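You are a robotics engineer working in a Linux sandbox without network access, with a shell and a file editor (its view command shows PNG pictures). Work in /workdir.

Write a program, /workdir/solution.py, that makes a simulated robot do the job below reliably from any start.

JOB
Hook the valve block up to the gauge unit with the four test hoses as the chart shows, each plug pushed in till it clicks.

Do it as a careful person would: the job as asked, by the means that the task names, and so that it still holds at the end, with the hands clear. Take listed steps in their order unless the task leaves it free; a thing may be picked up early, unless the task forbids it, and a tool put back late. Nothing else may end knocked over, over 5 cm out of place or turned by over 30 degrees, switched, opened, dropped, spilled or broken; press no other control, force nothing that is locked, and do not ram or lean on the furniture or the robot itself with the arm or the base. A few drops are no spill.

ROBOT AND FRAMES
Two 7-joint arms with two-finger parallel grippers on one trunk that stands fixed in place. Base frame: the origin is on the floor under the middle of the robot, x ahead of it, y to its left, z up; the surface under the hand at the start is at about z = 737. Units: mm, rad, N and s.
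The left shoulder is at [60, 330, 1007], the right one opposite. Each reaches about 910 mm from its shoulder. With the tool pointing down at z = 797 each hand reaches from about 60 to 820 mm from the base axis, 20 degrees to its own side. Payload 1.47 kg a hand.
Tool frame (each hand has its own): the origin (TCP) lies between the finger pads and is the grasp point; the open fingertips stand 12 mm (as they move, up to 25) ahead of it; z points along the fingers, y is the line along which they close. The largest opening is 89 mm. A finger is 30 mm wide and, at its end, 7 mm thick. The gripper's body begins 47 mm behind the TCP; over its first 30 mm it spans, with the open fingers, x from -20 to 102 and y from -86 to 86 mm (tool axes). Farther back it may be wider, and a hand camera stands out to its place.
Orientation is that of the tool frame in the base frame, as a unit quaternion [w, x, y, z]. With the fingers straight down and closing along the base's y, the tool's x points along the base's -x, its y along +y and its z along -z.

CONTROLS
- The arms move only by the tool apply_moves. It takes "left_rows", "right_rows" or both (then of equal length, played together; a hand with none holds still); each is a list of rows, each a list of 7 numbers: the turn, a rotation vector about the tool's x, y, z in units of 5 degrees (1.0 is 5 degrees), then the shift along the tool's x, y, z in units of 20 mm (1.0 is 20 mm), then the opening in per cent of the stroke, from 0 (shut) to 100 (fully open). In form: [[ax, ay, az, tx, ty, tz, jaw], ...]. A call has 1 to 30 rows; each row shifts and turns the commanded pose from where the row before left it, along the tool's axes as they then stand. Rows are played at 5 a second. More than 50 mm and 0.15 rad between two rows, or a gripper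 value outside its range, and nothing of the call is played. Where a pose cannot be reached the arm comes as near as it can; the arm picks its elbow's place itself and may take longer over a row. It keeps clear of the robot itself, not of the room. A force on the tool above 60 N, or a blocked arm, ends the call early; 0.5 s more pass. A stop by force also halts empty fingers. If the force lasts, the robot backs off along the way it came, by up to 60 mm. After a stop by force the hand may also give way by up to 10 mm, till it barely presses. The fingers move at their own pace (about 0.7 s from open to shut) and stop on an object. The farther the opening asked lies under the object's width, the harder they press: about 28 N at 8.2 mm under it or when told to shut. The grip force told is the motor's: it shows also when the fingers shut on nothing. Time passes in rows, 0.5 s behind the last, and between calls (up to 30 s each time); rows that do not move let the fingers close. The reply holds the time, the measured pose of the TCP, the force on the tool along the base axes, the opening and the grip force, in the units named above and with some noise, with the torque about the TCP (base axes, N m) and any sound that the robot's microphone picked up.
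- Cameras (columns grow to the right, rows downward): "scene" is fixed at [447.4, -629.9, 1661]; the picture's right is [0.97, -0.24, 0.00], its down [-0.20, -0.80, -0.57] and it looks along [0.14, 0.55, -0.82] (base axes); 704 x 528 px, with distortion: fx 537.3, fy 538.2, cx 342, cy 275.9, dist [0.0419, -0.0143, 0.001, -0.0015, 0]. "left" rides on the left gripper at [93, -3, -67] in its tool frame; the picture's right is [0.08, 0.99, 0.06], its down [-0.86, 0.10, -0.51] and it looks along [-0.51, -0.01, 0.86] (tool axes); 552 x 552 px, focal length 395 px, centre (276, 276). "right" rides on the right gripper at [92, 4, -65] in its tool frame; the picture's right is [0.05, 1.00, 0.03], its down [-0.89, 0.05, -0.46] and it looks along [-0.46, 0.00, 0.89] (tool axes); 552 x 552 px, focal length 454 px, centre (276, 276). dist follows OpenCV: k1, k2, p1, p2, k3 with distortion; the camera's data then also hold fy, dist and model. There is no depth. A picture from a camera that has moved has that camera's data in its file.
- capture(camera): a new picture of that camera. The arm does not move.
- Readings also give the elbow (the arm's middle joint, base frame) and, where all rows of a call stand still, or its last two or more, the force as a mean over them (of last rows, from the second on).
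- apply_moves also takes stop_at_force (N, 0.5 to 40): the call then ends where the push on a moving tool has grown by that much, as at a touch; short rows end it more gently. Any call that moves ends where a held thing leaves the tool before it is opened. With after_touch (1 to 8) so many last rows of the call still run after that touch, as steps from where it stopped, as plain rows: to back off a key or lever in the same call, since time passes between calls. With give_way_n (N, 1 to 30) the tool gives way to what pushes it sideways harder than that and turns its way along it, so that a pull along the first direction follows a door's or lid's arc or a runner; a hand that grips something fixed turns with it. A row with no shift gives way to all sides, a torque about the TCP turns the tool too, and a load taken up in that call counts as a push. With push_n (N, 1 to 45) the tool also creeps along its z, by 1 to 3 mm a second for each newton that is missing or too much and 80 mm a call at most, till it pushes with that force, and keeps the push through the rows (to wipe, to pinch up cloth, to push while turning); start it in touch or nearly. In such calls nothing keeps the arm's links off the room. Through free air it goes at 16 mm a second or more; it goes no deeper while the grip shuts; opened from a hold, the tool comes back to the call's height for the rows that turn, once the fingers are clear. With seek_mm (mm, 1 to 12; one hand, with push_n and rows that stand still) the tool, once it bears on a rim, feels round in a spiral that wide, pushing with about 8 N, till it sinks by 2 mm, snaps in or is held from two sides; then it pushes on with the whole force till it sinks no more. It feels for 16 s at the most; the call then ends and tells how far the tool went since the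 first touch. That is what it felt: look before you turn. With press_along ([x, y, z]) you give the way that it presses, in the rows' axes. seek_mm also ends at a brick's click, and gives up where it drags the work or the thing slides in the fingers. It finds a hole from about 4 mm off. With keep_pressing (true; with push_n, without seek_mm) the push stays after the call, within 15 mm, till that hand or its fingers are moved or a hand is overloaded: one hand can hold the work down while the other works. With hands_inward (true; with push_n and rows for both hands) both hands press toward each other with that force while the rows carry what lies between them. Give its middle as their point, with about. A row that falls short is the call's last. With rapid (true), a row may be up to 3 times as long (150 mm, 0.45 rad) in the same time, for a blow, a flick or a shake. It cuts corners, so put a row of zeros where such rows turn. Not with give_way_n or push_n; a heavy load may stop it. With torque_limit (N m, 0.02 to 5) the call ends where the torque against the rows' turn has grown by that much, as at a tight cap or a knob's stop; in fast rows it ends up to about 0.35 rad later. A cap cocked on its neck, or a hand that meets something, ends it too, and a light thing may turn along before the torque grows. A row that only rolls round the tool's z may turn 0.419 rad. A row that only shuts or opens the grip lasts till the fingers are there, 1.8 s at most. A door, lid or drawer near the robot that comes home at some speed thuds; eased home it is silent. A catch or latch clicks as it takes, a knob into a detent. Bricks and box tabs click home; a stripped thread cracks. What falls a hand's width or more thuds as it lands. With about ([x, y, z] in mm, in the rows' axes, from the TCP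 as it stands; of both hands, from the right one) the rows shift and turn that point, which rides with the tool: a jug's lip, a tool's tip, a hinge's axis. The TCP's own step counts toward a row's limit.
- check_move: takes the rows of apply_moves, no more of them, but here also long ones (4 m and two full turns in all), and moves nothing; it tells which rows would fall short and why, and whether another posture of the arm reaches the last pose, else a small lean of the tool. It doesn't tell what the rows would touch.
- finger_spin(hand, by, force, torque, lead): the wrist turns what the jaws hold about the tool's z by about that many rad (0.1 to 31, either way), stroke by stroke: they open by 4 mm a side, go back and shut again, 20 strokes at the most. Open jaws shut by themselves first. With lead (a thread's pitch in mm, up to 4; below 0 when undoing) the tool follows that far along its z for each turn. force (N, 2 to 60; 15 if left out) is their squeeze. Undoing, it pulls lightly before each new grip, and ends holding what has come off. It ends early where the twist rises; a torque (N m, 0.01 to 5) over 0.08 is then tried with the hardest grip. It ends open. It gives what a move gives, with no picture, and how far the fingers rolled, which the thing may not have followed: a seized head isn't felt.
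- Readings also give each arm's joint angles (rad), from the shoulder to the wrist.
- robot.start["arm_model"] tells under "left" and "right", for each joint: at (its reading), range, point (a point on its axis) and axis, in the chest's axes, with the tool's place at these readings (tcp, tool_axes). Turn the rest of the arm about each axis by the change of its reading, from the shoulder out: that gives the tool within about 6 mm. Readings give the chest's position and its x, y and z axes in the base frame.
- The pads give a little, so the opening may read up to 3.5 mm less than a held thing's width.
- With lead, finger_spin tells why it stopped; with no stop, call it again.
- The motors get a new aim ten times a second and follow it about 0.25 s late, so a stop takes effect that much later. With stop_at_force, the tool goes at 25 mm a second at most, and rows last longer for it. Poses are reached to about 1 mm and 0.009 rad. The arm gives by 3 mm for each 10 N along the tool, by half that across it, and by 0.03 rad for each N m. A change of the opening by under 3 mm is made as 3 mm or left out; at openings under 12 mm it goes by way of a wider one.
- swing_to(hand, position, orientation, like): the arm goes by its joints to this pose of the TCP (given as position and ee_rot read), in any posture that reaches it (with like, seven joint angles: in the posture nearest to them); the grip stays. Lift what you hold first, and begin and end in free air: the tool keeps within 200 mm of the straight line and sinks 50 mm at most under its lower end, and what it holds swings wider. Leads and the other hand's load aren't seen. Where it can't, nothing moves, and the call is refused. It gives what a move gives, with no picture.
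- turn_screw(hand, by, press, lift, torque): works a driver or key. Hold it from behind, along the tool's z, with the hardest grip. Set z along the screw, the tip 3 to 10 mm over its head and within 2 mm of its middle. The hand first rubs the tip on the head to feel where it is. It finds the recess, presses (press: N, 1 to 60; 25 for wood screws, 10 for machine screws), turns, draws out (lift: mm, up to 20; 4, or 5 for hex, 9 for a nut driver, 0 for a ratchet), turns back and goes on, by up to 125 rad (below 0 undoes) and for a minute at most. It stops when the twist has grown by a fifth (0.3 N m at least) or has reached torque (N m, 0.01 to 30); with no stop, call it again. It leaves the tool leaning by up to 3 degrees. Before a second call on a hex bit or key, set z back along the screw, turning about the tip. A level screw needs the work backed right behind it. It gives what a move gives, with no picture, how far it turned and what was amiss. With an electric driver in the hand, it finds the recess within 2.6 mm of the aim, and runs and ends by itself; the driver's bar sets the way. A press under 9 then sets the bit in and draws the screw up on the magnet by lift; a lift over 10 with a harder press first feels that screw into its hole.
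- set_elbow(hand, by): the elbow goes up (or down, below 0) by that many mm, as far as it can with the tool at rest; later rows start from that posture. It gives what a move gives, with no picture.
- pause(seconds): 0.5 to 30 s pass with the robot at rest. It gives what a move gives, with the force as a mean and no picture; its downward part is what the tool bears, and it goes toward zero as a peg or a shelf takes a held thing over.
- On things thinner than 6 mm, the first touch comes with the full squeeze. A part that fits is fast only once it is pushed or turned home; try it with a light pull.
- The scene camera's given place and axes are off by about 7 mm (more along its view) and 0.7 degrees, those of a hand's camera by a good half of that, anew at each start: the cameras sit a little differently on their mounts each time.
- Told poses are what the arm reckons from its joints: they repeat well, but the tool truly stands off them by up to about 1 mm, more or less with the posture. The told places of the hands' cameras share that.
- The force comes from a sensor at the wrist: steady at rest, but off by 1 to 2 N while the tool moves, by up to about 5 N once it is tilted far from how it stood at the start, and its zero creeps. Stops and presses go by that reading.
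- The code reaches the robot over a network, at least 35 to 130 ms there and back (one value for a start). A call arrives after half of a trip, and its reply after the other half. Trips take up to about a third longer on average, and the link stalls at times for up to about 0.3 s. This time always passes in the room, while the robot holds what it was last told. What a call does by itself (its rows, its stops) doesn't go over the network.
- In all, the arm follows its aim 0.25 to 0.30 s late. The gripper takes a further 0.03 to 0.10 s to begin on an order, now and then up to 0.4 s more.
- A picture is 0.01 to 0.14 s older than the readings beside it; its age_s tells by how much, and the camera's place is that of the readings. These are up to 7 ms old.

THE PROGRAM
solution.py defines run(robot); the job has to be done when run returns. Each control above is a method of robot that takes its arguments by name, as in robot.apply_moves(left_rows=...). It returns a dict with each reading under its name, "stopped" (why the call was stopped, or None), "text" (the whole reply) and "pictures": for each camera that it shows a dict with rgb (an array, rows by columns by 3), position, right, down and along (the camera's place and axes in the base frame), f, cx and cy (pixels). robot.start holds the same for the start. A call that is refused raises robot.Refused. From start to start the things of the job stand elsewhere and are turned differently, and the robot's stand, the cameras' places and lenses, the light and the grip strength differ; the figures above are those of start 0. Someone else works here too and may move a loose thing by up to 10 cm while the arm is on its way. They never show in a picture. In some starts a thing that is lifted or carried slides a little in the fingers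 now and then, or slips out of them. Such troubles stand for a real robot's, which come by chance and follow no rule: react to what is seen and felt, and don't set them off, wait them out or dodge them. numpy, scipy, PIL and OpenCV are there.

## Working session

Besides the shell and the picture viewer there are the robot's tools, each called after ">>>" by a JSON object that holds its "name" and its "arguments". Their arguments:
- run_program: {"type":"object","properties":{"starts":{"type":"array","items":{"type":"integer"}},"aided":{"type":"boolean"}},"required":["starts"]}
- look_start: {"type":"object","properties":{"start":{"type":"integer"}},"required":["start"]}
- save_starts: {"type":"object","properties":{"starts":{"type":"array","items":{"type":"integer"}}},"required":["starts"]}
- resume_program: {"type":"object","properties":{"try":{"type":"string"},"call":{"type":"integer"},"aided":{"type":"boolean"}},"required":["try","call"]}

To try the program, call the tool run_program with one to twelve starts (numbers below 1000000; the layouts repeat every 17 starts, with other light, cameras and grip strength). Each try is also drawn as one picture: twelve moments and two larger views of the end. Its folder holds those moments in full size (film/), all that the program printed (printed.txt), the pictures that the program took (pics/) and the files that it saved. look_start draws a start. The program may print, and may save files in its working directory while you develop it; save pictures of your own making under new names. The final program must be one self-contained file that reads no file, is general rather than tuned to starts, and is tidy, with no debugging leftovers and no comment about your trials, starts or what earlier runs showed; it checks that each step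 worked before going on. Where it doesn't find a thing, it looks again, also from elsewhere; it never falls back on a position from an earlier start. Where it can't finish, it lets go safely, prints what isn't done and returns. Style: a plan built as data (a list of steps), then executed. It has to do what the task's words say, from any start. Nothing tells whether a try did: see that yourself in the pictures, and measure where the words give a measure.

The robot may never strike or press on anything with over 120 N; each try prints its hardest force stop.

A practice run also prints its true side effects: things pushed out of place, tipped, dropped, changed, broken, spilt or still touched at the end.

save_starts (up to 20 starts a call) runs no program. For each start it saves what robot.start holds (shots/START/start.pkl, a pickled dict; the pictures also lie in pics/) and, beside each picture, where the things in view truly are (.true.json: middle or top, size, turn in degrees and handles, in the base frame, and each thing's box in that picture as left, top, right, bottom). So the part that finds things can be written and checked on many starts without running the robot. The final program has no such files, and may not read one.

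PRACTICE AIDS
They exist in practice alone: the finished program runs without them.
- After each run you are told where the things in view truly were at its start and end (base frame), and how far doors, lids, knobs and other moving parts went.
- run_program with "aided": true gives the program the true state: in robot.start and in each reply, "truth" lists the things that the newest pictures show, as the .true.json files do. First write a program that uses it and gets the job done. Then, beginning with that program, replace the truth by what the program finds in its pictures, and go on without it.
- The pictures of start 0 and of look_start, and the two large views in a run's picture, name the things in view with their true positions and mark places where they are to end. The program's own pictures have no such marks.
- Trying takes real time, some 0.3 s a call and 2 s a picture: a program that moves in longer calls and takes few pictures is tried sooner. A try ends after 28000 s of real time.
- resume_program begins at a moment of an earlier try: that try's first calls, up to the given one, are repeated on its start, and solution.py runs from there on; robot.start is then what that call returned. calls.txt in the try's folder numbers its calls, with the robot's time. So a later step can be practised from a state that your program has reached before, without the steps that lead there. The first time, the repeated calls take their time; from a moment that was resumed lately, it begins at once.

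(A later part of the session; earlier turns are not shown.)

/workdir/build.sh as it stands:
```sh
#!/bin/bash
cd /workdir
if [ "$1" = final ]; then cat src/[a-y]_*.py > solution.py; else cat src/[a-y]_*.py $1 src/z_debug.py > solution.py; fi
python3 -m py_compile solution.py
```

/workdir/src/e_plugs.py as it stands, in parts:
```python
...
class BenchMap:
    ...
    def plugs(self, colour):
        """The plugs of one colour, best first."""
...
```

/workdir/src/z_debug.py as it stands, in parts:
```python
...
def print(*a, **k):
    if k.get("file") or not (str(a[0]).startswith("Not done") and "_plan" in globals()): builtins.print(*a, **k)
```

```bash
cd /workdir && cat > t_calls.py <<'E'
import sys
run,a,b=sys.argv[1],int(sys.argv[2]),int(sys.argv[3]);t0=0;o=[]
for l in open(f'runs/{run}/calls.txt'):
    n,t,_,name=l.split()[:4];n=int(n);t=float(t)
    if a<=n<=b: o.append((f'[{n}]' if n%10==0 or name in('pause',) else '')+{'apply_moves':'','capture':'P','check_move':'c'}.get(name,name[:2])+(f'{t-t0:.1f}' if name not in('capture','check_move') else ''))
    t0=t
print(' '.join(o))
E
python3 t_calls.py 037_start170 36 506; echo; python3 t_calls.py 038_start170 296 352; ls runs/037_start170/pics | grep png | tr '\n' ' '
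```

```text
2.3 P 4.2 P [40]2.5 P c 3.3 2.9 1.5 1.3 c 7.4 c [50]5.2 2.5 1.1 1.3 1.1 1.1 1.2 18.1 4.8 5.8 [60]1.1 1.3 4.3 9.9 1.1 1.1 1.0 2.2 1.4 1.7 [70]1.3 3.3 sw1.7 3.9 P 2.1 3.8 2.9 P 1.4 [80]2.6 1.9 P 1.4 1.7 sw2.7 2.9 P 2.2 P [90]c 3.6 2.8 1.5 1.3 6.0 1.0 P 1.9 P [100]1.8 0.9 0.8 0.9 0.9 0.9 0.8 0.9 0.9 0.9 [110]0.9 0.8 0.9 1.5 1.3 1.3 1.4 4.0 P 2.5 [120]P c 3.3 2.8 1.7 1.3 11.1 1.1 P 2.1 [130]P 1.8 0.8 0.9 0.9 0.9 0.9 0.8 0.9 0.9 [140]0.9 0.9 0.9 0.8 1.9 1.4 1.2 1.5 4.0 P [150]2.7 P c 2.9 2.8 1.7 1.0 15.8 1.0 P [160]2.0 P 2.0 0.9 0.9 0.8 0.9 0.9 0.9 0.9 [170]0.8 0.9 0.9 0.9 0.8 2.0 2.0 1.3 1.5 3.9 [180]P 2.2 P c 2.9 2.8 1.4 1.3 6.5 1.0 [190]P 1.9 P 2.0 0.9 0.9 0.9 0.8 0.9 0.9 [200]0.9 0.8 0.9 0.9 0.9 1.5 1.2 1.3 1.1 3.1 [210]sw2.1 1.8 P 1.5 P 2.3 P c 3.0 2.9 [220]6.0 1.4 5.1 1.0 P 2.6 c 4.0 se1.8 1.3 [230]2.1 1.3 0.8 [233]pa1.7 P 2.0 0.8 1.7 0.9 0.9 [240]0.9 0.8 0.9 0.9 0.9 0.8 1.5 1.3 1.5 1.4 [250]0.9 3.3 sw3.9 2.1 2.3 4.3 P 2.0 P 3.0 [260]P 3.3 P 2.8 P 2.5 P 2.6 P 1.4 [270]1.2 sw2.2 3.0 P 1.4 2.7 c 3.6 2.9 1.5 [280]1.1 7.0 1.1 1.3 2.4 1.4 1.7 1.5 2.5 P [290]2.3 P c 3.9 2.8 1.5 1.3 5.8 1.1 P [300]2.4 c 5.0 se2.0 1.3 2.1 1.2 0.9 [308]pa1.7 P [310]1.9 0.9 0.9 0.9 0.9 0.9 0.8 0.9 0.9 0.9 [320]0.8 0.9 0.9 0.9 0.9 0.8 P 1.9 1.5 1.4 [330]0.9 0.9 0.9 0.8 0.9 0.9 1.7 1.7 2.0 1.5 [340]1.5 0.9 3.6 sw3.7 1.3 1.4 5.2 P 2.1 P [350]c 2.9 2.8 1.5 1.3 8.5 1.1 P 2.9 c [360]5.7 se1.6 1.4 2.1 1.3 0.9 [366]pa1.6 P 1.7 0.9 [370]0.9 0.9 0.9 0.8 0.9 0.9 0.9 0.8 0.9 0.9 [380]0.9 P 2.8 1.5 1.5 1.4 1.3 1.6 1.6 0.9 [390]4.0 sw3.3 2.1 1.4 2.2 P 3.1 c 5.9 se1.6 [400]1.4 2.1 1.3 1.0 [404]pa1.6 2.1 1.4 1.5 1.0 0.9 [410]0.9 0.9 0.9 0.9 0.8 0.9 0.9 0.9 0.9 0.8 [420]1.8 1.7 0.9 1.1 0.8 1.9 1.3 1.5 1.7 0.8 [430]3.9 sw3.9 1.3 1.5 2.3 P 5.7 P 2.5 P [440]c 4.3 2.6 1.5 1.1 10.3 5.7 1.4 1.7 3.4 [450]sw5.2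 2.6 P 3.2 P c 5.1 2.8 1.9 1.2 [460]5.4 1.0 P 2.5 c 4.4 se2.1 1.3 2.1 1.3 [470]0.9 [471]pa1.6 P 2.7 0.9 0.8 0.9 0.9 0.9 0.9 [480]0.8 0.9 0.9 0.9 0.9 0.9 0.8 1.5 1.3 1.5 [490]1.5 0.8 3.7 sw3.8 2.1 2.2 2.4 P 1.1 2.9 [500]sw3.2 3.4 P 1.2 2.9 3.1 3.1

4.3 se1.8 1.3 2.2 [300]1.3 0.9 [302]pa1.6 P 1.9 0.9 0.9 1.7 1.3 P [310]1.7 0.9 0.9 0.9 0.8 0.9 1.3 P 1.9 0.9 [320]0.9 0.8 1.2 0.9 0.9 0.9 0.9 0.9 0.8 0.9 [330]0.9 P 2.0 1.4 1.5 1.1 0.8 0.9 0.9 0.9 [340]0.8 0.9 0.9 1.2 1.3 0.9 1.0 1.2 0.9 2.3 [350]1.3 1.5 1.4
000_left.png 000_right.png 000_scene.png 005_left.png 007_left.png 009_left.png 012_left.png 014_left.png 017_left.png 022_right.png 024_right.png 026_right.png 029_right.png 031_right.png 034_right.png 036_right.png 039_right.png 045_left.png 048_left.png 050_left.png 094_right.png 099_left.png 103_right.png 109_left.png 111_left.png 121_left.png 123_left.png 144_left.png 146_left.png 155_left.png 158_left.png 178_left.png 180_left.png 190_left.png 192_left.png 212_left.png 214_left.png 223_left.png 225_left.png 246_right.png 249_right.png 251_right.png 260_right.png 270_right.png 294_right.png 296_right.png 298_right.png 300_right.png 302_right.png 304_right.png 307_right.png 312_left.png 329_right.png 331_right.png 340_right.png 350_right.png 368_right.png 390_right.png 392_right.png 401_right.png 411_right.png 425_right.png 440_right.png 482_right.png 484_right.png 486_right.png 500_right.png 502_right.png 511_right.png 521_right.png 547_right.png 552_left.png 
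```

```bash
cd /workdir
python3 t_calls.py 037_start177 36 620; ls runs/037_start177/pics | grep png | sed 's/.png//; s/_left/l/; s/_right/r/' | tr '\n' ' '
```

```text
P 1.5 1.5 1.8 [40]P 1.6 1.6 1.8 P 2.2 P 3.0 P 3.3 [50]P 3.1 P 2.4 P 2.6 P 2.4 P 3.1 [60]P 1.0 2.2 sw4.7 1.9 P 1.4 1.6 c 1.8 [70]P 2.3 P c 2.8 2.7 1.5 1.0 c 18.4 [80]18.3 1.9 4.9 1.1 1.0 2.1 1.4 1.7 1.4 2.1 [90]P 1.3 1.6 1.8 P 1.5 1.5 1.8 P 2.9 [100]P c 3.0 2.8 6.1 1.2 14.8 1.0 P 1.8 [110]P 1.7 0.8 0.9 0.8 0.8 0.9 0.8 0.9 0.8 [120]0.8 0.9 0.8 0.8 1.5 1.2 1.3 1.4 3.9 P [130]2.3 P c 3.4 2.8 1.7 1.2 4.8 1.0 P [140]1.9 P 1.8 0.8 0.9 0.8 0.9 0.8 0.8 0.9 [150]0.8 0.9 0.8 1.4 1.4 1.3 1.4 3.9 P 2.1 [160]P c 4.0 2.7 1.5 1.2 6.5 1.1 P 2.1 [170]P 1.7 0.9 0.8 0.8 0.9 0.8 0.9 0.9 0.8 [180]0.8 0.9 0.8 0.9 1.5 1.2 1.3 1.4 4.1 P [190]2.3 P c 3.6 2.8 1.6 1.1 6.1 1.1 P [200]1.9 P 1.7 0.8 0.9 0.8 0.9 0.8 0.9 0.8 [210]0.8 0.9 0.9 0.8 1.4 1.3 1.2 1.3 3.0 sw1.8 [220]1.9 P 1.6 P 2.6 P c 3.5 2.8 1.6 [230]1.3 10.7 1.1 P 2.4 c 4.2 se2.0 1.2 2.1 [240]1.2 0.9 [242]pa1.6 P 1.8 1.6 0.9 0.8 0.8 0.9 [250]0.8 0.9 0.8 0.9 0.8 0.9 1.4 1.2 1.5 1.4 [260]0.9 3.4 sw3.9 1.2 1.4 4.3 P 2.8 P 2.6 [270]P c 3.1 2.9 1.4 1.3 5.6 c 2.1 1.3 [280]c 4.1 2.9 0.8 4.4 sw1.7 5.0 1.4 1.9 3.2 [290]sw1.9 1.9 P 2.2 P 2.5 P 1.1 2.2 3.9 [300]P 5.5 P 2.1 P 2.4 P c 5.1 1.9 [310]1.3 1.6 1.5 1.2 3.2 1.8 P 2.7 P 9.4 [320]P 10.2 P 9.6 P 9.6 P 9.6 P 8.9 [330]1.3 2.0 P 1.4 1.6 c 3.8 2.8 1.5 1.0 [340]3.3 c 1.6 1.8 1.7 3.7 1.5 1.6 2.7 1.6 [350]P 2.6 P 9.3 P 9.9 P 9.7 P 9.6 [360]P 9.6 P 8.8 1.3 1.9 P 1.3 1.7 c [370]3.9 2.7 1.4 1.4 3.3 c 1.6 1.6 1.6 3.8 [380]1.4 1.7 2.6 1.8 P 2.8 P 9.9 P 10.2 [390]P 9.9 P 9.7 P 10.1 P 9.2 1.3 1.9 [400]P 1.4 1.7 c 5.9 2.7 1.5 1.0 3.1 1.3 [410]c 1.7 1.8 1.8 3.7 1.4 1.6 4.9 1.9 P [420]2.8 P c 3.1 2.8 1.4 1.3 5.2 1.0 1.1 [430]2.1 1.4 1.6 1.5 2.5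 P 2.5 P c 3.8 [440]2.7 1.5 1.0 9.3 1.0 P 2.6 c 4.0 se2.4 [450]1.3 2.1 1.2 0.9 [454]pa1.6 P 1.6 1.7 0.8 1.6 [460]0.8 0.9 0.8 0.9 0.8 0.9 0.8 2.2 1.2 1.7 [470]1.5 0.9 3.4 sw5.5 2.0 1.4 1.9 P 1.0 2.8 [480]3.3 P 1.1 2.8 2.4 P 1.5 P 2.5 P [490]c 5.6 2.2 1.3 1.6 1.5 1.2 3.1 1.8 P [500]2.3 P c 2.6 2.7 1.4 1.2 5.5 1.1 1.2 [510]2.2 1.6 1.7 1.4 2.5 P 2.2 P c 4.6 [520]2.8 1.5 1.2 5.5 1.1 P 2.3 c 3.7 se1.8 [530]1.2 2.1 1.2 0.8 [534]pa1.7 P 2.0 0.9 0.8 0.8 [540]0.9 0.8 0.9 0.8 0.8 0.9 0.8 0.8 1.5 1.4 [550]1.4 1.4 0.9 3.0 sw4.1 1.3 1.4 4.0 P 2.6 [560]P 10.8 P 11.2 P 11.2 P 11.1 P 11.6 [570]P 10.4 1.2 1.9 P 1.4 1.6 c 3.6 2.8 [580]1.4 1.3 2.8 1.4 c 1.2 1.8 1.5 1.4 3.9 [590]1.4 1.6 2.5 1.8 P 2.6 P 10.2 P 10.5 [600]P 10.4 P 10.2 P 10.4 P 9.2 1.3 1.9 [610]P 1.3 1.6 c 3.8 2.6 1.5 1.0 2.9 1.7 [620]c
000l 000r 000_scene 005l 007l 009l 012l 014l 017l 022r 024r 026r 029r 031r 034r 036r 039r 041r 044r 048l 053r 056r 059r 061r 064r 066r 069r 071r 074r 080l 086l 088l 111l 115r 120l 122l 132l 134l 155l 157l 166l 168l 187l 189l 198l 200l 220l 222l 231l 233l 254r 257r 259r 268r 278r 303r 305r 307r 331r 333r 335r 339r 341r 344r 346r 356r 358r 361r 363r 365r 368r 370r 374l 393r 395r 398r 400r 402r 404r 407r 411l 430r 432r 434r 436r 439r 441r 443r 447l 467r 469r 484r 486r 494r 505r 527r 531l 536r 538r 540r 550r 552r 567r 569r 577r 587r 611r 613r 615r 617r 620r 622r 624r 628l 649r 651r 653r 655r 657r 659r 662r 666l 685r 687r 689r 693r 695r 697r 699r 703l 723r 727l 731r 733r 735r 737r 739r 741r 743r 746r 750l 768r 770r 772r 774r 777r 779r 781r 785l 806r 808r 811r 813r 815r 817r 819r 823l 845r 849l 
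```

```bash
cd /workdir && cat > pv.py <<'E'
import sys,glob,cv2,numpy as np
run,cols,size=sys.argv[1],int(sys.argv[2]),int(sys.argv[3]);ims=[]
for n in sys.argv[4:]:
    f=glob.glob(f'runs/{run}/pics/{int(n):03d}_*.png')[0];im=cv2.imread(f)
    im=(255*(im/255.)**0.75).astype(np.uint8);im=cv2.resize(im,(size,size),interpolation=cv2.INTER_AREA)
    cv2.putText(im,f.split('/')[-1][:-4],(4,16),0,0.55,(0,255,255),1);ims.append(im)
while len(ims)%cols: ims.append(ims[0]*0)
cv2.imwrite('/tmp/a.png',np.vstack([np.hstack(ims[i:i+cols]) for i in range(0,len(ims),cols)]))
E
python3 pv.py 037_start177 4 400 41 115 254 257 303 305 307 331 333 341 344 356
```

```text
(no output)
```

View /tmp/a.png

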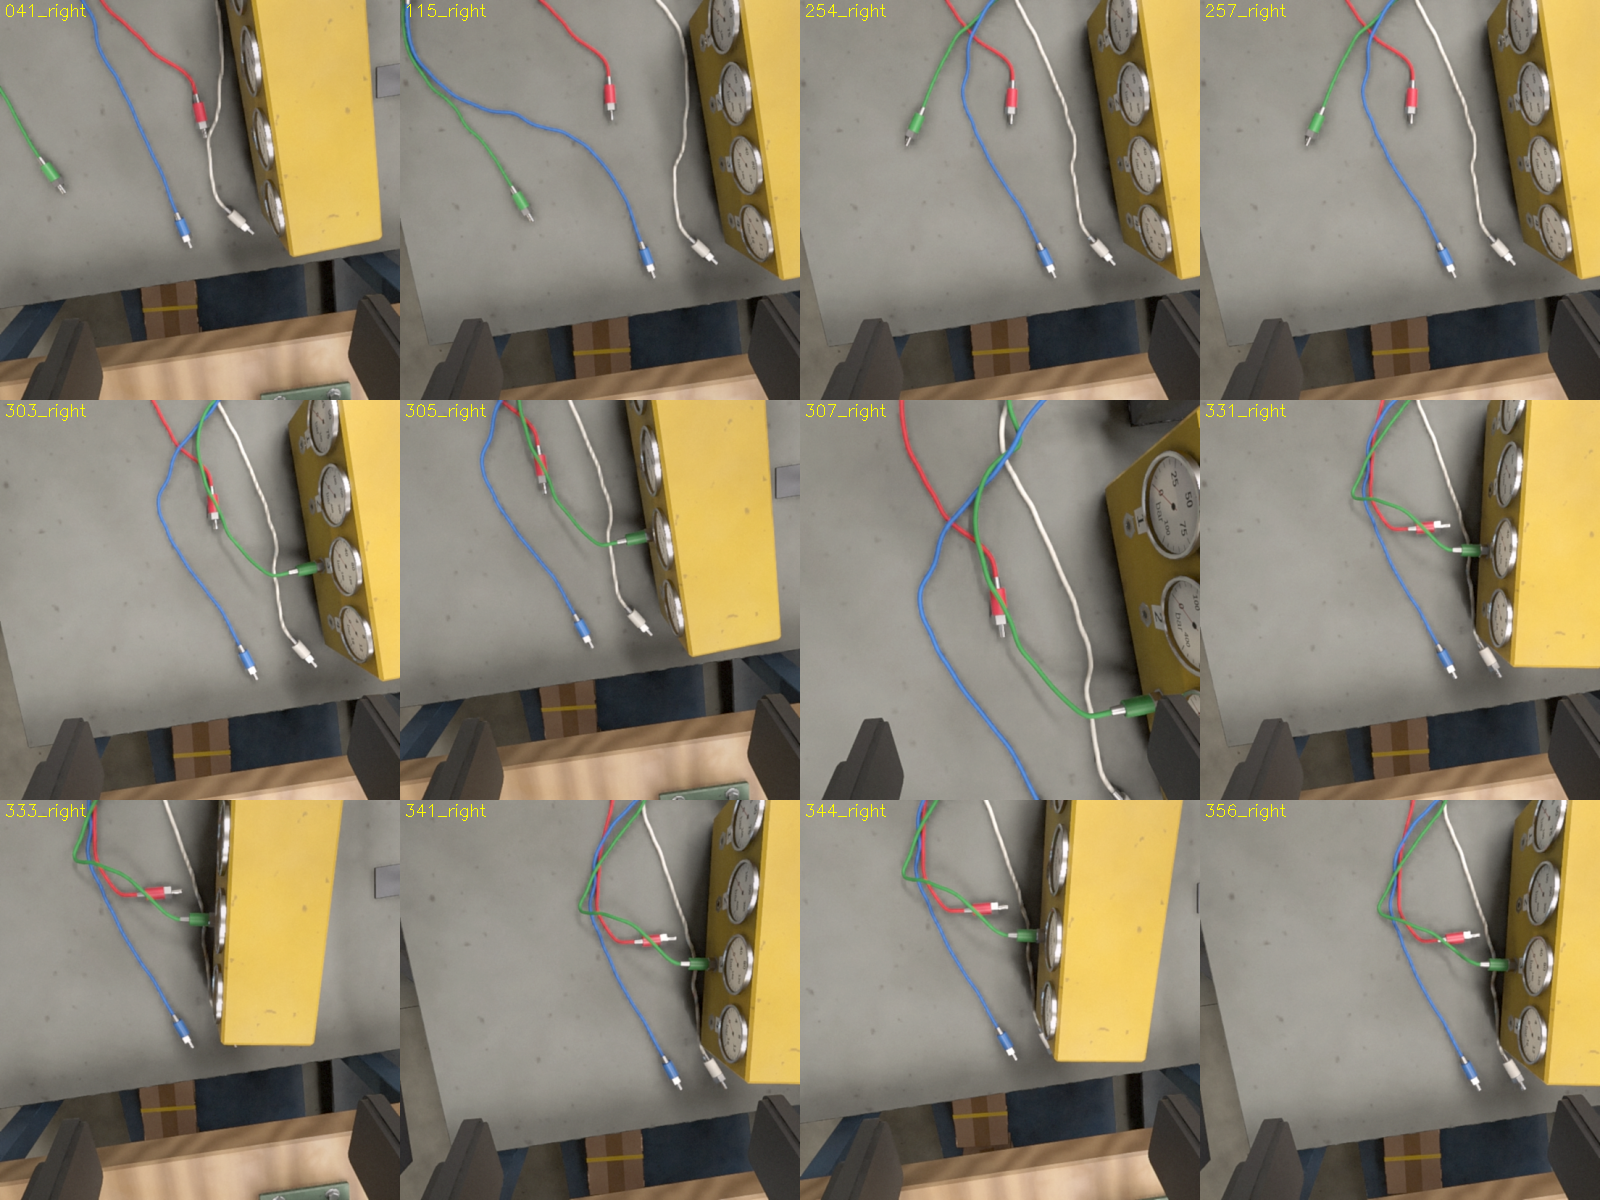

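```bash
cd /workdir
cat > solution.py <<'E'
def run(robot):
    print([l[:200] for l in robot.start.get("text","").split("\n") if "stop" in l or "force:" in l or "position:" in l and "chest" not in l])
E
```

```text
(no output)
```

>>> {"name": "resume_program", "arguments": {"try": "037_start170", "call": 423}}

```text
start 170: the program ran to its end; ended at 712 s after 0 calls; force stops 2, the hardest at 105 N; side effects: th blue hose b is still touched; th blue hose is still touched; picture: runs/039_start170/film.png
truly, at the start (base frame, mm): red gauge hose middle [629.0, -187.0, 740.0]; red hose plug middle [575.0, 59.0, 744.0], turned 133.0 degrees; red hose plug middle [656.0, -448.0, 744.0], turned 117.0 degrees; green gauge hose middle [449.0, -133.0, 741.0]; green hose plug middle [502.0, 133.0, 744.0], turned 71.0 degrees; green hose plug middle [447.0, -404.0, 744.0], turned 75.0 degrees; white gauge hose middle [681.0, -119.0, 740.0]; white hose plug middle [624.0, 146.0, 744.0], turned 121.0 degrees; white hose plug middle [698.0, -391.0, 744.0], turned 74.0 degrees; blue gauge hose middle [441.0, -49.0, 740.0]; blue hose plug middle [379.0, 210.0, 744.0], turned 84.0 degrees; blue hose plug middle [524.0, -302.0, 744.0], turned 130.0 degrees
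truly, at the end (base frame, mm): red gauge hose middle [588.0, -66.0, 755.0]; red hose plug middle [685.0, 128.0, 781.0], turned -51.0 degrees; green gauge hose middle [584.0, -142.0, 766.0]; green hose plug middle [689.0, 77.0, 781.0], turned -44.0 degrees; white gauge hose middle [589.0, -72.0, 753.0]; white hose plug middle [693.0, 27.0, 781.0], turned 34.0 degrees; white hose plug middle [678.0, -137.0, 781.0], turned -77.0 degrees; blue gauge hose middle [649.0, -169.0, 771.0]; blue hose plug middle [697.0, -24.0, 782.0], turned 95.0 degrees; blue hose plug middle [765.0, -349.0, 781.0], turned 113.0 degrees; gauge unit middle [775.0, -221.0, 813.0], turned -68.0 degrees
['left_position: [736.5, -244.0, 910.6]', 'left_force: [-0.7, 0.7, 1.7]', 'left_gripper_force: 17.0', 'right_position: [726.5, -362.3, 799.8]', 'right_force: [-4.0, -0.9, 2.2]', 'right_gripper_force: 0.4', 'stops so far: 2, the hardest at 105 N', 'stopped in row 3 (right hand): the force on the tool passed its limit at 60 N (the readings are from after the stop); the commanded pose is now the measured one']
```

>>> {"name": "resume_program", "arguments": {"try": "037_start170", "call": 336}}

```text
start 170: the program ran to its end; ended at 573 s after 0 calls; force stops 0; side effects: th unit is still touched; th red hose b is still touched; th red hose is still touched; picture: runs/040_start170/film.png
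truly, at the start (base frame, mm): red gauge hose middle [629.0, -187.0, 740.0]; red hose plug middle [575.0, 59.0, 744.0], turned 133.0 degrees; red hose plug middle [656.0, -448.0, 744.0], turned 117.0 degrees; green gauge hose middle [449.0, -133.0, 741.0]; green hose plug middle [502.0, 133.0, 744.0], turned 71.0 degrees; green hose plug middle [447.0, -404.0, 744.0], turned 75.0 degrees; white gauge hose middle [681.0, -119.0, 740.0]; white hose plug middle [624.0, 146.0, 744.0], turned 121.0 degrees; white hose plug middle [698.0, -391.0, 744.0], turned 74.0 degrees; blue gauge hose middle [441.0, -49.0, 740.0]; blue hose plug middle [379.0, 210.0, 744.0], turned 84.0 degrees; blue hose plug middle [524.0, -302.0, 744.0], turned 130.0 degrees
truly, at the end (base frame, mm): red gauge hose middle [586.0, -64.0, 756.0]; red hose plug middle [685.0, 128.0, 781.0], turned -52.0 degrees; red hose plug middle [708.0, -205.0, 781.0], turned 104.0 degrees; green gauge hose middle [512.0, -79.0, 747.0]; green hose plug middle [689.0, 78.0, 782.0], turned -105.0 degrees; green hose plug middle [443.0, -335.0, 744.0], turned 70.0 degrees; white gauge hose middle [590.0, -70.0, 755.0]; white hose plug middle [693.0, 27.0, 781.0], turned 41.0 degrees; white hose plug middle [686.0, -132.0, 781.0], turned -78.0 degrees; blue gauge hose middle [557.0, -51.0, 748.0]; blue hose plug middle [697.0, -24.0, 782.0], turned 97.0 degrees; blue hose plug middle [517.0, -268.0, 744.0], turned 0.0 degrees; gauge unit middle [776.0, -224.0, 813.0], turned -73.0 degrees
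['left_position: [769.7, -140.9, 910.9]', 'left_force: [11.1, 2.8, 41.8]', 'left_gripper_force: 17.1', 'right_position: [668.4, -213.8, 801.8]', 'right_force: [-0.2, -0.3, 1.1]', 'right_gripper_force: 0.2']
```

```bash
cd /workdir && cat src/e_plugs.py | sed -n 1,135p
```

```text
# ---------------------------------------------------------------- hoses and plugs

SURE_PLUG, LIKELY_PLUG = 0.84, 0.62


@dataclass
class Plug:
    """`middle` is the middle of the coloured sleeve; `axis` points toward the nipple."""
    colour: str
    middle: np.ndarray
    axis: np.ndarray
    score: float = 0.0


def membership(strength, least):
    """1 on a thing and 0 off it, with the edge where its strength has fallen to a half."""
    peak = cv2.dilate(cv2.GaussianBlur(strength.astype(np.float32), (0, 0), 1.0), np.ones((5, 5), np.uint8))
    return np.clip(2.5 * strength / np.maximum(peak, least) - 0.7, 0, 1)


class BenchMap:
    """A picture laid flat at the plugs' height, a millimetre to the pixel, as one map per hose colour."""

    def __init__(self, view, hidden, middle, half_size, scale):
        self.view, self.scale, self.found = view, scale, {}
        self.grid = plane_grid(middle, AHEAD, LEFT, *half_size, 1.0)
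        steep = unit(view.origin - self.grid)[..., 2] > 0.6
        self.valid = steep & view.shows(self.grid, 2) & (view.sample(self.grid, hidden) < 0.01)
        self.valid[[0, -1]] = self.valid[:, [0, -1]] = False
        if not self.valid.any():
            raise StepFailed("the picture does not show the bench")
        self.image = view.sample(self.grid)
        nearest = ndimage.distance_transform_edt(~self.valid, return_distances=False, return_indices=True)
        ground = cv2.medianBlur(self.image[tuple(nearest)].astype(np.uint8), 51).astype(np.float32) + 2
        cast = self.bench_colour(ground)
        ground /= cast
        level = ground.mean(-1, keepdims=True)
        self.level = level[..., 0]
        self.plain = self.valid & (np.ptp(ground / level, axis=-1) < 0.2) & (self.level > 0.25)
        balanced = (self.image + 2) / cast / np.maximum(level, 0.25)
        slope = ndimage.gaussian_gradient_magnitude(np.log(balanced.mean(-1)), 1.0)
        self.edges = np.clip(slope / 0.08, 0, 1) * self.valid
        # Overexposed white takes on a tint when the picture's cast is taken out.
        not_white = np.clip((1.35 - balanced.min(-1)) / 0.25, 0, 1)
        self.maps = {colour: membership(tint, 0.3) * not_white * self.plain for colour, tint in tints(balanced).items()}
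        lighter = np.minimum(np.log(balanced.min(-1)), 0.3)
        sharp = cv2.dilate(self.edges, np.ones((15, 15), np.uint8)) > 0.45
        self.maps["white"] = membership(lighter, 0.2) * self.plain * sharp

    def bench_colour(self, ground):
        """The commonest colour, which is the bench's."""
        pixels = ground[self.valid][::37]
        chroma = pixels / pixels.sum(-1, keepdims=True)
        votes = cKDTree(chroma).query_ball_point(chroma[::20], 0.015, return_length=True)
        return np.median(pixels[np.linalg.norm(chroma - chroma[20 * np.argmax(votes)], axis=1) < 0.02], axis=0)

    def at(self, image, points):
        pixels = np.atleast_2d(points[..., :2] - self.grid[0, 0, :2])
        return sample_pixels(image, pixels.reshape(len(pixels), -1, 2)).reshape(points.shape[:-1])

    def plugs(self, colour):
        """The plugs of one colour, best first."""
        if colour in self.found:
            return self.found[colour]
        thick = cv2.GaussianBlur(self.maps[colour].astype(np.float32), (0, 0), 5.0 * self.scale)
        peaks = np.argwhere((thick > 0.5) & (thick == ndimage.maximum_filter(thick, 11)))
        peaks = sorted(map(tuple, peaks), key=lambda peak: -thick[peak])[:25]
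        kept = self.found[colour] = []
        for plug in sorted((self.match_plug(colour, self.grid[peak]) for peak in peaks), key=lambda plug: -plug.score):
            if all(np.linalg.norm(plug.middle - other.middle) > 14 for other in kept):
                kept.append(plug)
        return kept

    def match_plug(self, colour, near):
        """The best fit of a plug near a point: a sleeve with a nut ahead of it and a hose behind it."""
        middles = plane_grid(near, AHEAD, LEFT, 7.5, 7.5, 1.5).reshape(-1, 3)
        yaws = np.arange(0.0, 360.0, 6.0)
        cos, sin = np.cos(np.radians(yaws))[:, None, None], np.sin(np.radians(yaws))[:, None, None]

        def values(image, along, across):
            a, b = self.scale * np.array(np.meshgrid(along, across))
            return self.at(image, middles[:, None, None, None, :2] + np.stack([a * cos - b * sin, a * sin + b * cos], -1))

        def mean(image, along, across):
            return values(image, along, across).mean((-1, -2))

        share, along, across = self.maps[colour], np.linspace(-10, 10, 7), [-5, -4, 0, 4, 5]
        sleeve = mean(share, along, across) - 0.7 * mean(share, along, [-11, -9.5, 9.5, 11])
        sleeve -= 0.4 * mean(share, [-15.5, -18], [-7, -5.5, 5.5, 7]) + 0.3 * mean(share, [38, 42, 46], [-2, 0, 2])
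        if colour != "white":
            sleeve -= 0.3 * mean(share, [15, 18], across)
        hose = values(share, [-26, -30, -36, -39, -42], [-3, 0, 3]).max(-2).mean(-1)
        metal = mean(self.edges, [14, 18, 22], [-7, -4, 4, 7]) + mean(self.edges, [26, 30], [-2.5, 2.5])
        score = 0.65 * sleeve + 0.15 * hose + 0.1 * metal
        i, j = np.unravel_index(np.argmax(score), score.shape)
        return Plug(colour, middles[i], heading(yaws[j]), float(score[i, j]))

    def trace(self, colour, start, way):
        """Follows a hose from `start` along `way`, also under others, in steps of 5 mm."""
        share = cv2.GaussianBlur(self.maps[colour].astype(np.float32), (0, 0), 1.2) * self.valid
        bends, ahead = np.arange(-40.0, 41.0, 4.0), np.array([4.0, 7.0, 10.0, 14.0, 18.0])
        points, yaw, seen = [start], yaw_of(way), 1
        while len(points) - seen < 6 and len(points) < HOSE_LENGTH * self.scale / 5:
            probes = points[-1] + np.array([heading(yaw + bend) for bend in bends])[:, None] * ahead[:, None]
            yaw += bends[np.argmax(self.at(share, probes).mean(-1) - 0.002 * np.abs(bends))]
            points.append(points[-1] + 5 * heading(yaw))
            if self.at(share, points[-1]) > 0.35:
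                seen = len(points)
        return np.array(points[:seen])

    def hose_of(self, plug):
        tail = self.view.project(plug.middle - TAIL * self.scale * plug.axis)
        return self.trace(plug.colour, self.view.meet(tail, self.grid[0, 0], UP), -plug.axis)

    def stroke(self, points, width):
        """The mask of a line through the points."""
        pixels = np.round(np.array(points)[:, :2] - self.grid[0, 0, :2]).astype(np.int32)
        return cv2.polylines(np.zeros(self.valid.shape, np.uint8), [pixels], False, 1, round(width)) > 0

    def clutter(self, plug, hose):
        """The mask of all hoses and plugs but for one plug and a stretch of its hose."""
        def body(of, extra):
            ends = [of.middle + reach * self.scale * of.axis for reach in (-16, 27)]
            return self.stroke(ends, 2 * PLUG_RADIUS * self.scale + extra)

        own = body(plug, 5) | self.stroke([plug.middle, *hose], 9)
        taken = np.zeros_like(own)
        for colour, share in self.maps.items():
            mask = ndimage.binary_opening(share > 0.6, np.ones((2, 2)))
            for other in self.plugs(colour):
                mask |= body(other, 0) & (other.score > SURE_PLUG)
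            # A plug's own metal parts look white.
            taken |= mask & ~own if colour in (plug.colour, "white") else mask
        return taken
```

>>> {"name": "resume_program", "arguments": {"try": "037_start170", "call": 419}}

```text
start 170: the program ran to its end; ended at 707 s after 0 calls; force stops 0; side effects: th unit is still touched; th blue hose is still touched; picture: runs/041_start170/film.png
truly, at the start (base frame, mm): red gauge hose middle [629.0, -187.0, 740.0]; red hose plug middle [575.0, 59.0, 744.0], turned 133.0 degrees; red hose plug middle [656.0, -448.0, 744.0], turned 117.0 degrees; green gauge hose middle [449.0, -133.0, 741.0]; green hose plug middle [502.0, 133.0, 744.0], turned 71.0 degrees; green hose plug middle [447.0, -404.0, 744.0], turned 75.0 degrees; white gauge hose middle [681.0, -119.0, 740.0]; white hose plug middle [624.0, 146.0, 744.0], turned 121.0 degrees; white hose plug middle [698.0, -391.0, 744.0], turned 74.0 degrees; blue gauge hose middle [441.0, -49.0, 740.0]; blue hose plug middle [379.0, 210.0, 744.0], turned 84.0 degrees; blue hose plug middle [524.0, -302.0, 744.0], turned 130.0 degrees
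truly, at the end (base frame, mm): red gauge hose middle [586.0, -65.0, 754.0]; green gauge hose middle [583.0, -142.0, 765.0]; green hose plug middle [433.0, -356.0, 744.0], turned 32.0 degrees; white gauge hose middle [589.0, -72.0, 753.0]; blue gauge hose middle [646.0, -168.0, 771.0]; blue hose plug middle [761.0, -347.0, 780.0], turned 112.0 degrees; gauge unit middle [774.0, -219.0, 813.0], turned -68.0 degrees
['left_position: [738.3, -241.2, 910.6]', 'left_force: [4.9, 4.4, 38.9]', 'left_gripper_force: 17.0', 'right_position: [715.1, -362.1, 801.3]', 'right_force: [1.9, 0.5, 0.8]', 'right_gripper_force: 0.1']
```

```bash
cd /workdir && python3 pv.py 037_start170 3 520 411 425 440
```

```text
(no output)
```

View /tmp/a.png

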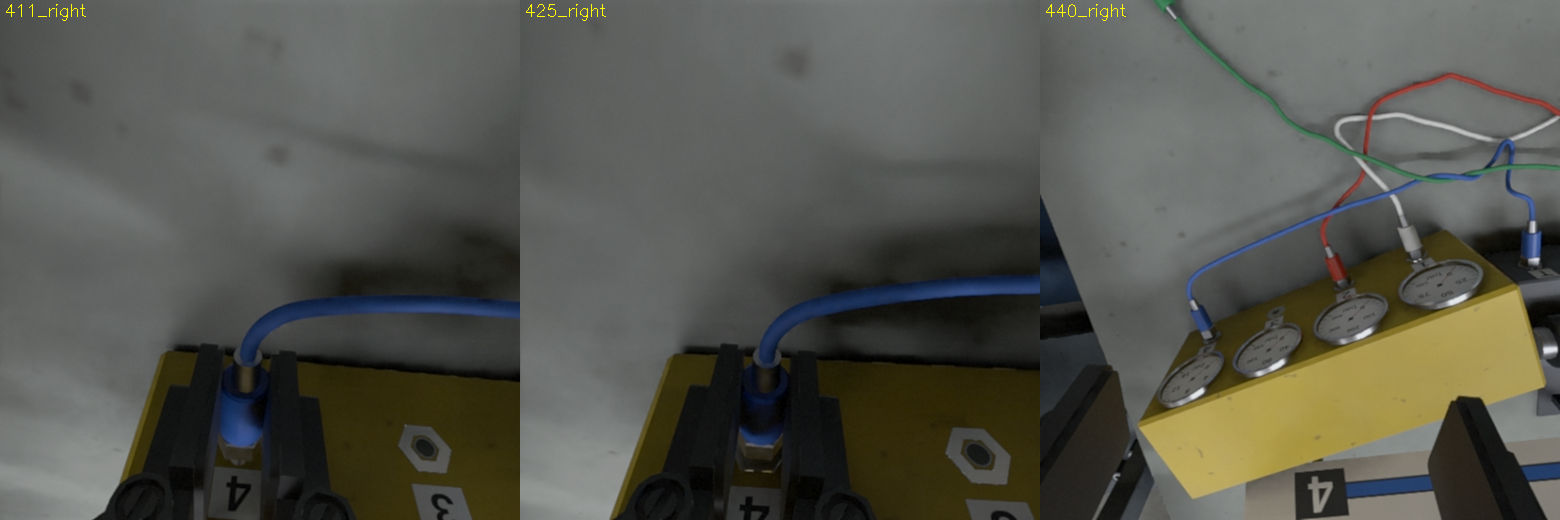

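```bash
cd /workdir
./build.sh; python3 pv.py 037_start177 4 400 358 374 393 411 430 447 467 849; sed -n 1,129p src/d_shapes.py
```

```text
# ---------------------------------------------------------------- shapes of the hands and the units

@dataclass
class Pose:
    """A pose of the TCP; see tool_axes for its angles."""
    place: np.ndarray
    yaw: float = 0.0
    pitch: float = 0.0
    roll: float = 0.0

    @property
    def angles(self):
        return np.array([self.yaw, self.pitch, self.roll])

    @property
    def axes(self):
        return tool_axes(self.yaw, self.pitch, self.roll)

    def moved(self, shift):
        return replace(self, place=self.place + shift)


def poses_along(path, step, turn):
    """The poses after the first along a path, at most `step` mm and `turn` degrees apart."""
    poses = []
    for a, b in zip(path, path[1:]):
        count = max(1, np.ceil(np.linalg.norm(b.place - a.place) / step), np.ceil(np.abs(b.angles - a.angles).sum() / turn))
        poses += [Pose(a.place + share * (b.place - a.place), *(a.angles + share * (b.angles - a.angles)))
                  for share in np.arange(1, count + 1) / count]
    return poses


def way_from(pose, way):
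    """What is left of a way from its pose nearest to a given one."""
    gaps = [np.linalg.norm(each.place - pose.place) + np.abs(each.angles - pose.angles).sum() for each in way]
    return way[np.argmin(gaps):]


def fingertip(opening):
    """How far the fingertips stand ahead of the TCP; the linkage draws them back as it opens."""
    return np.sqrt(55.0 ** 2 - (opening / 2 - 8.9) ** 2) - 30.0


def hand_parts(opening):
    """Convex parts of a hand in tool axes, each given by two facing rectangles of corners."""
    def rectangle(xs, ys, z):
        return [(x, y, z) for x in xs for y in ys]

    def box(xs, ys, zs):
        return rectangle(xs, ys, zs[0]) + rectangle(xs, ys, zs[1])

    inner, tip, knuckle = opening / 2, fingertip(opening), 56 + 0.34 * opening
    finger = [box((-15, 15), (inner, inner + 7), (tip, tip - 11)),
              box((-16, 16), (inner, inner + 13), (tip - 11, tip - 40)),
              box((-16, 16), (inner, inner + 18), (tip - 40, -47)),
              rectangle((-6, 6), (inner + 8, inner + 19), tip - 44) + rectangle((-6, 6), (40, knuckle), -48),
              rectangle((-6, 6), (40, knuckle), -48) + rectangle((-6, 6), (40, 54), -75)]
    body = [rectangle((-21, 29), (-53, 53), -47) + rectangle((-37, 37), (-47, 47), -158),
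            box((-57, -30), (-17, 17), (-87, -123)),
            box((-38, 38), (-38, 45), (-158, -290)),
            [(x, y, z) for x, z in ((99, -68), (75, -82), (112, -90), (88, -104)) for y in (-15, 15)],
            [(x, y, z) for x, z in ((80, -87), (85, -96), (34, -120), (37, -131)) for y in (-6, 6)]]
    finger = np.array(finger, float)
    return np.concatenate([finger, finger * [1, -1, 1], np.array(body, float)])


@functools.lru_cache(maxsize=None)
def hand_points(opening, spacing=9.0):
    """Points on the surface of a hand, in tool axes."""
    points = []
    for part in hand_parts(opening):
        corners = part.reshape(2, 2, 2, 3)
        sizes = [np.linalg.norm(np.diff(corners, axis=axis), axis=-1).max() for axis in range(3)]
        shares = [np.linspace([1, 0], [0, 1], int(np.ceil(size / spacing)) + 1) for size in sizes]
        solid = np.einsum("ai,bj,ck,ijkd->abcd", *shares, corners)
        skin = np.ones(solid.shape[:3], bool)
        skin[1:-1, 1:-1, 1:-1] = False
        points.append(solid[skin])
    return np.concatenate(points)


@dataclass
class Box:
    """An upright box; `low` and `high` are its bounds (inward, leftward, up) from `origin`."""
    origin: np.ndarray
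    yaw: float
    low: np.ndarray
    high: np.ndarray

    @property
    def axes(self):
        return np.array([heading(self.yaw), heading(self.yaw + 90), UP]).T

    def corners(self):
        return self.origin + np.array(list(itertools.product(*zip(self.low, self.high)))) @ self.axes.T

    def distance(self, points):
        local = (points - self.origin) @ self.axes
        outside = np.maximum(self.low - local, local - self.high)
        return np.linalg.norm(np.maximum(outside, 0), axis=-1) + np.minimum(outside.max(-1), 0)


UNIT_BOXES = {BLOCK: [((0, -100, 0), (92, 100, 74)), ((17, -100, 74), (75, 100, 124))],
              GAUGE: [((0, -150, 0), (85, 150, 143)), ((-6, -142, 75), (0, 142, 141))]}


def unit_boxes(panel):
    foot = np.append(panel.middle[:2], panel.bench)
    return [Box(foot, panel.yaw, panel.scale * np.array(low), panel.scale * np.array(high))
            for low, high in UNIT_BOXES[panel.kind]]


def clearance(boxes, poses, opening):
    """The least distance between the boxes and a hand at any of the poses."""
    points = np.concatenate([pose.place + hand_points(round(opening)) @ pose.axes.T for pose in poses])
    return min(box.distance(points).min() for box in boxes)


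def cover(view, solids, margin):
    """The pixels that convex solids, each given by its corners, take up in a picture."""
    mask = np.zeros(view.rgb.shape[:2], np.uint8)
    for corners in solids:
        edges = np.concatenate([np.linspace(a, b, 12) for a, b in itertools.combinations(corners, 2)])
        edges = edges[(edges - view.origin) @ view.axes[:, 2] > 15]
        if len(edges):
            cv2.fillConvexPoly(mask, cv2.convexHull(np.round(view.project(edges)).astype(np.int32)), 1)
    return cv2.dilate(mask, np.ones((2 * margin + 1,) * 2, np.uint8)) > 0
```

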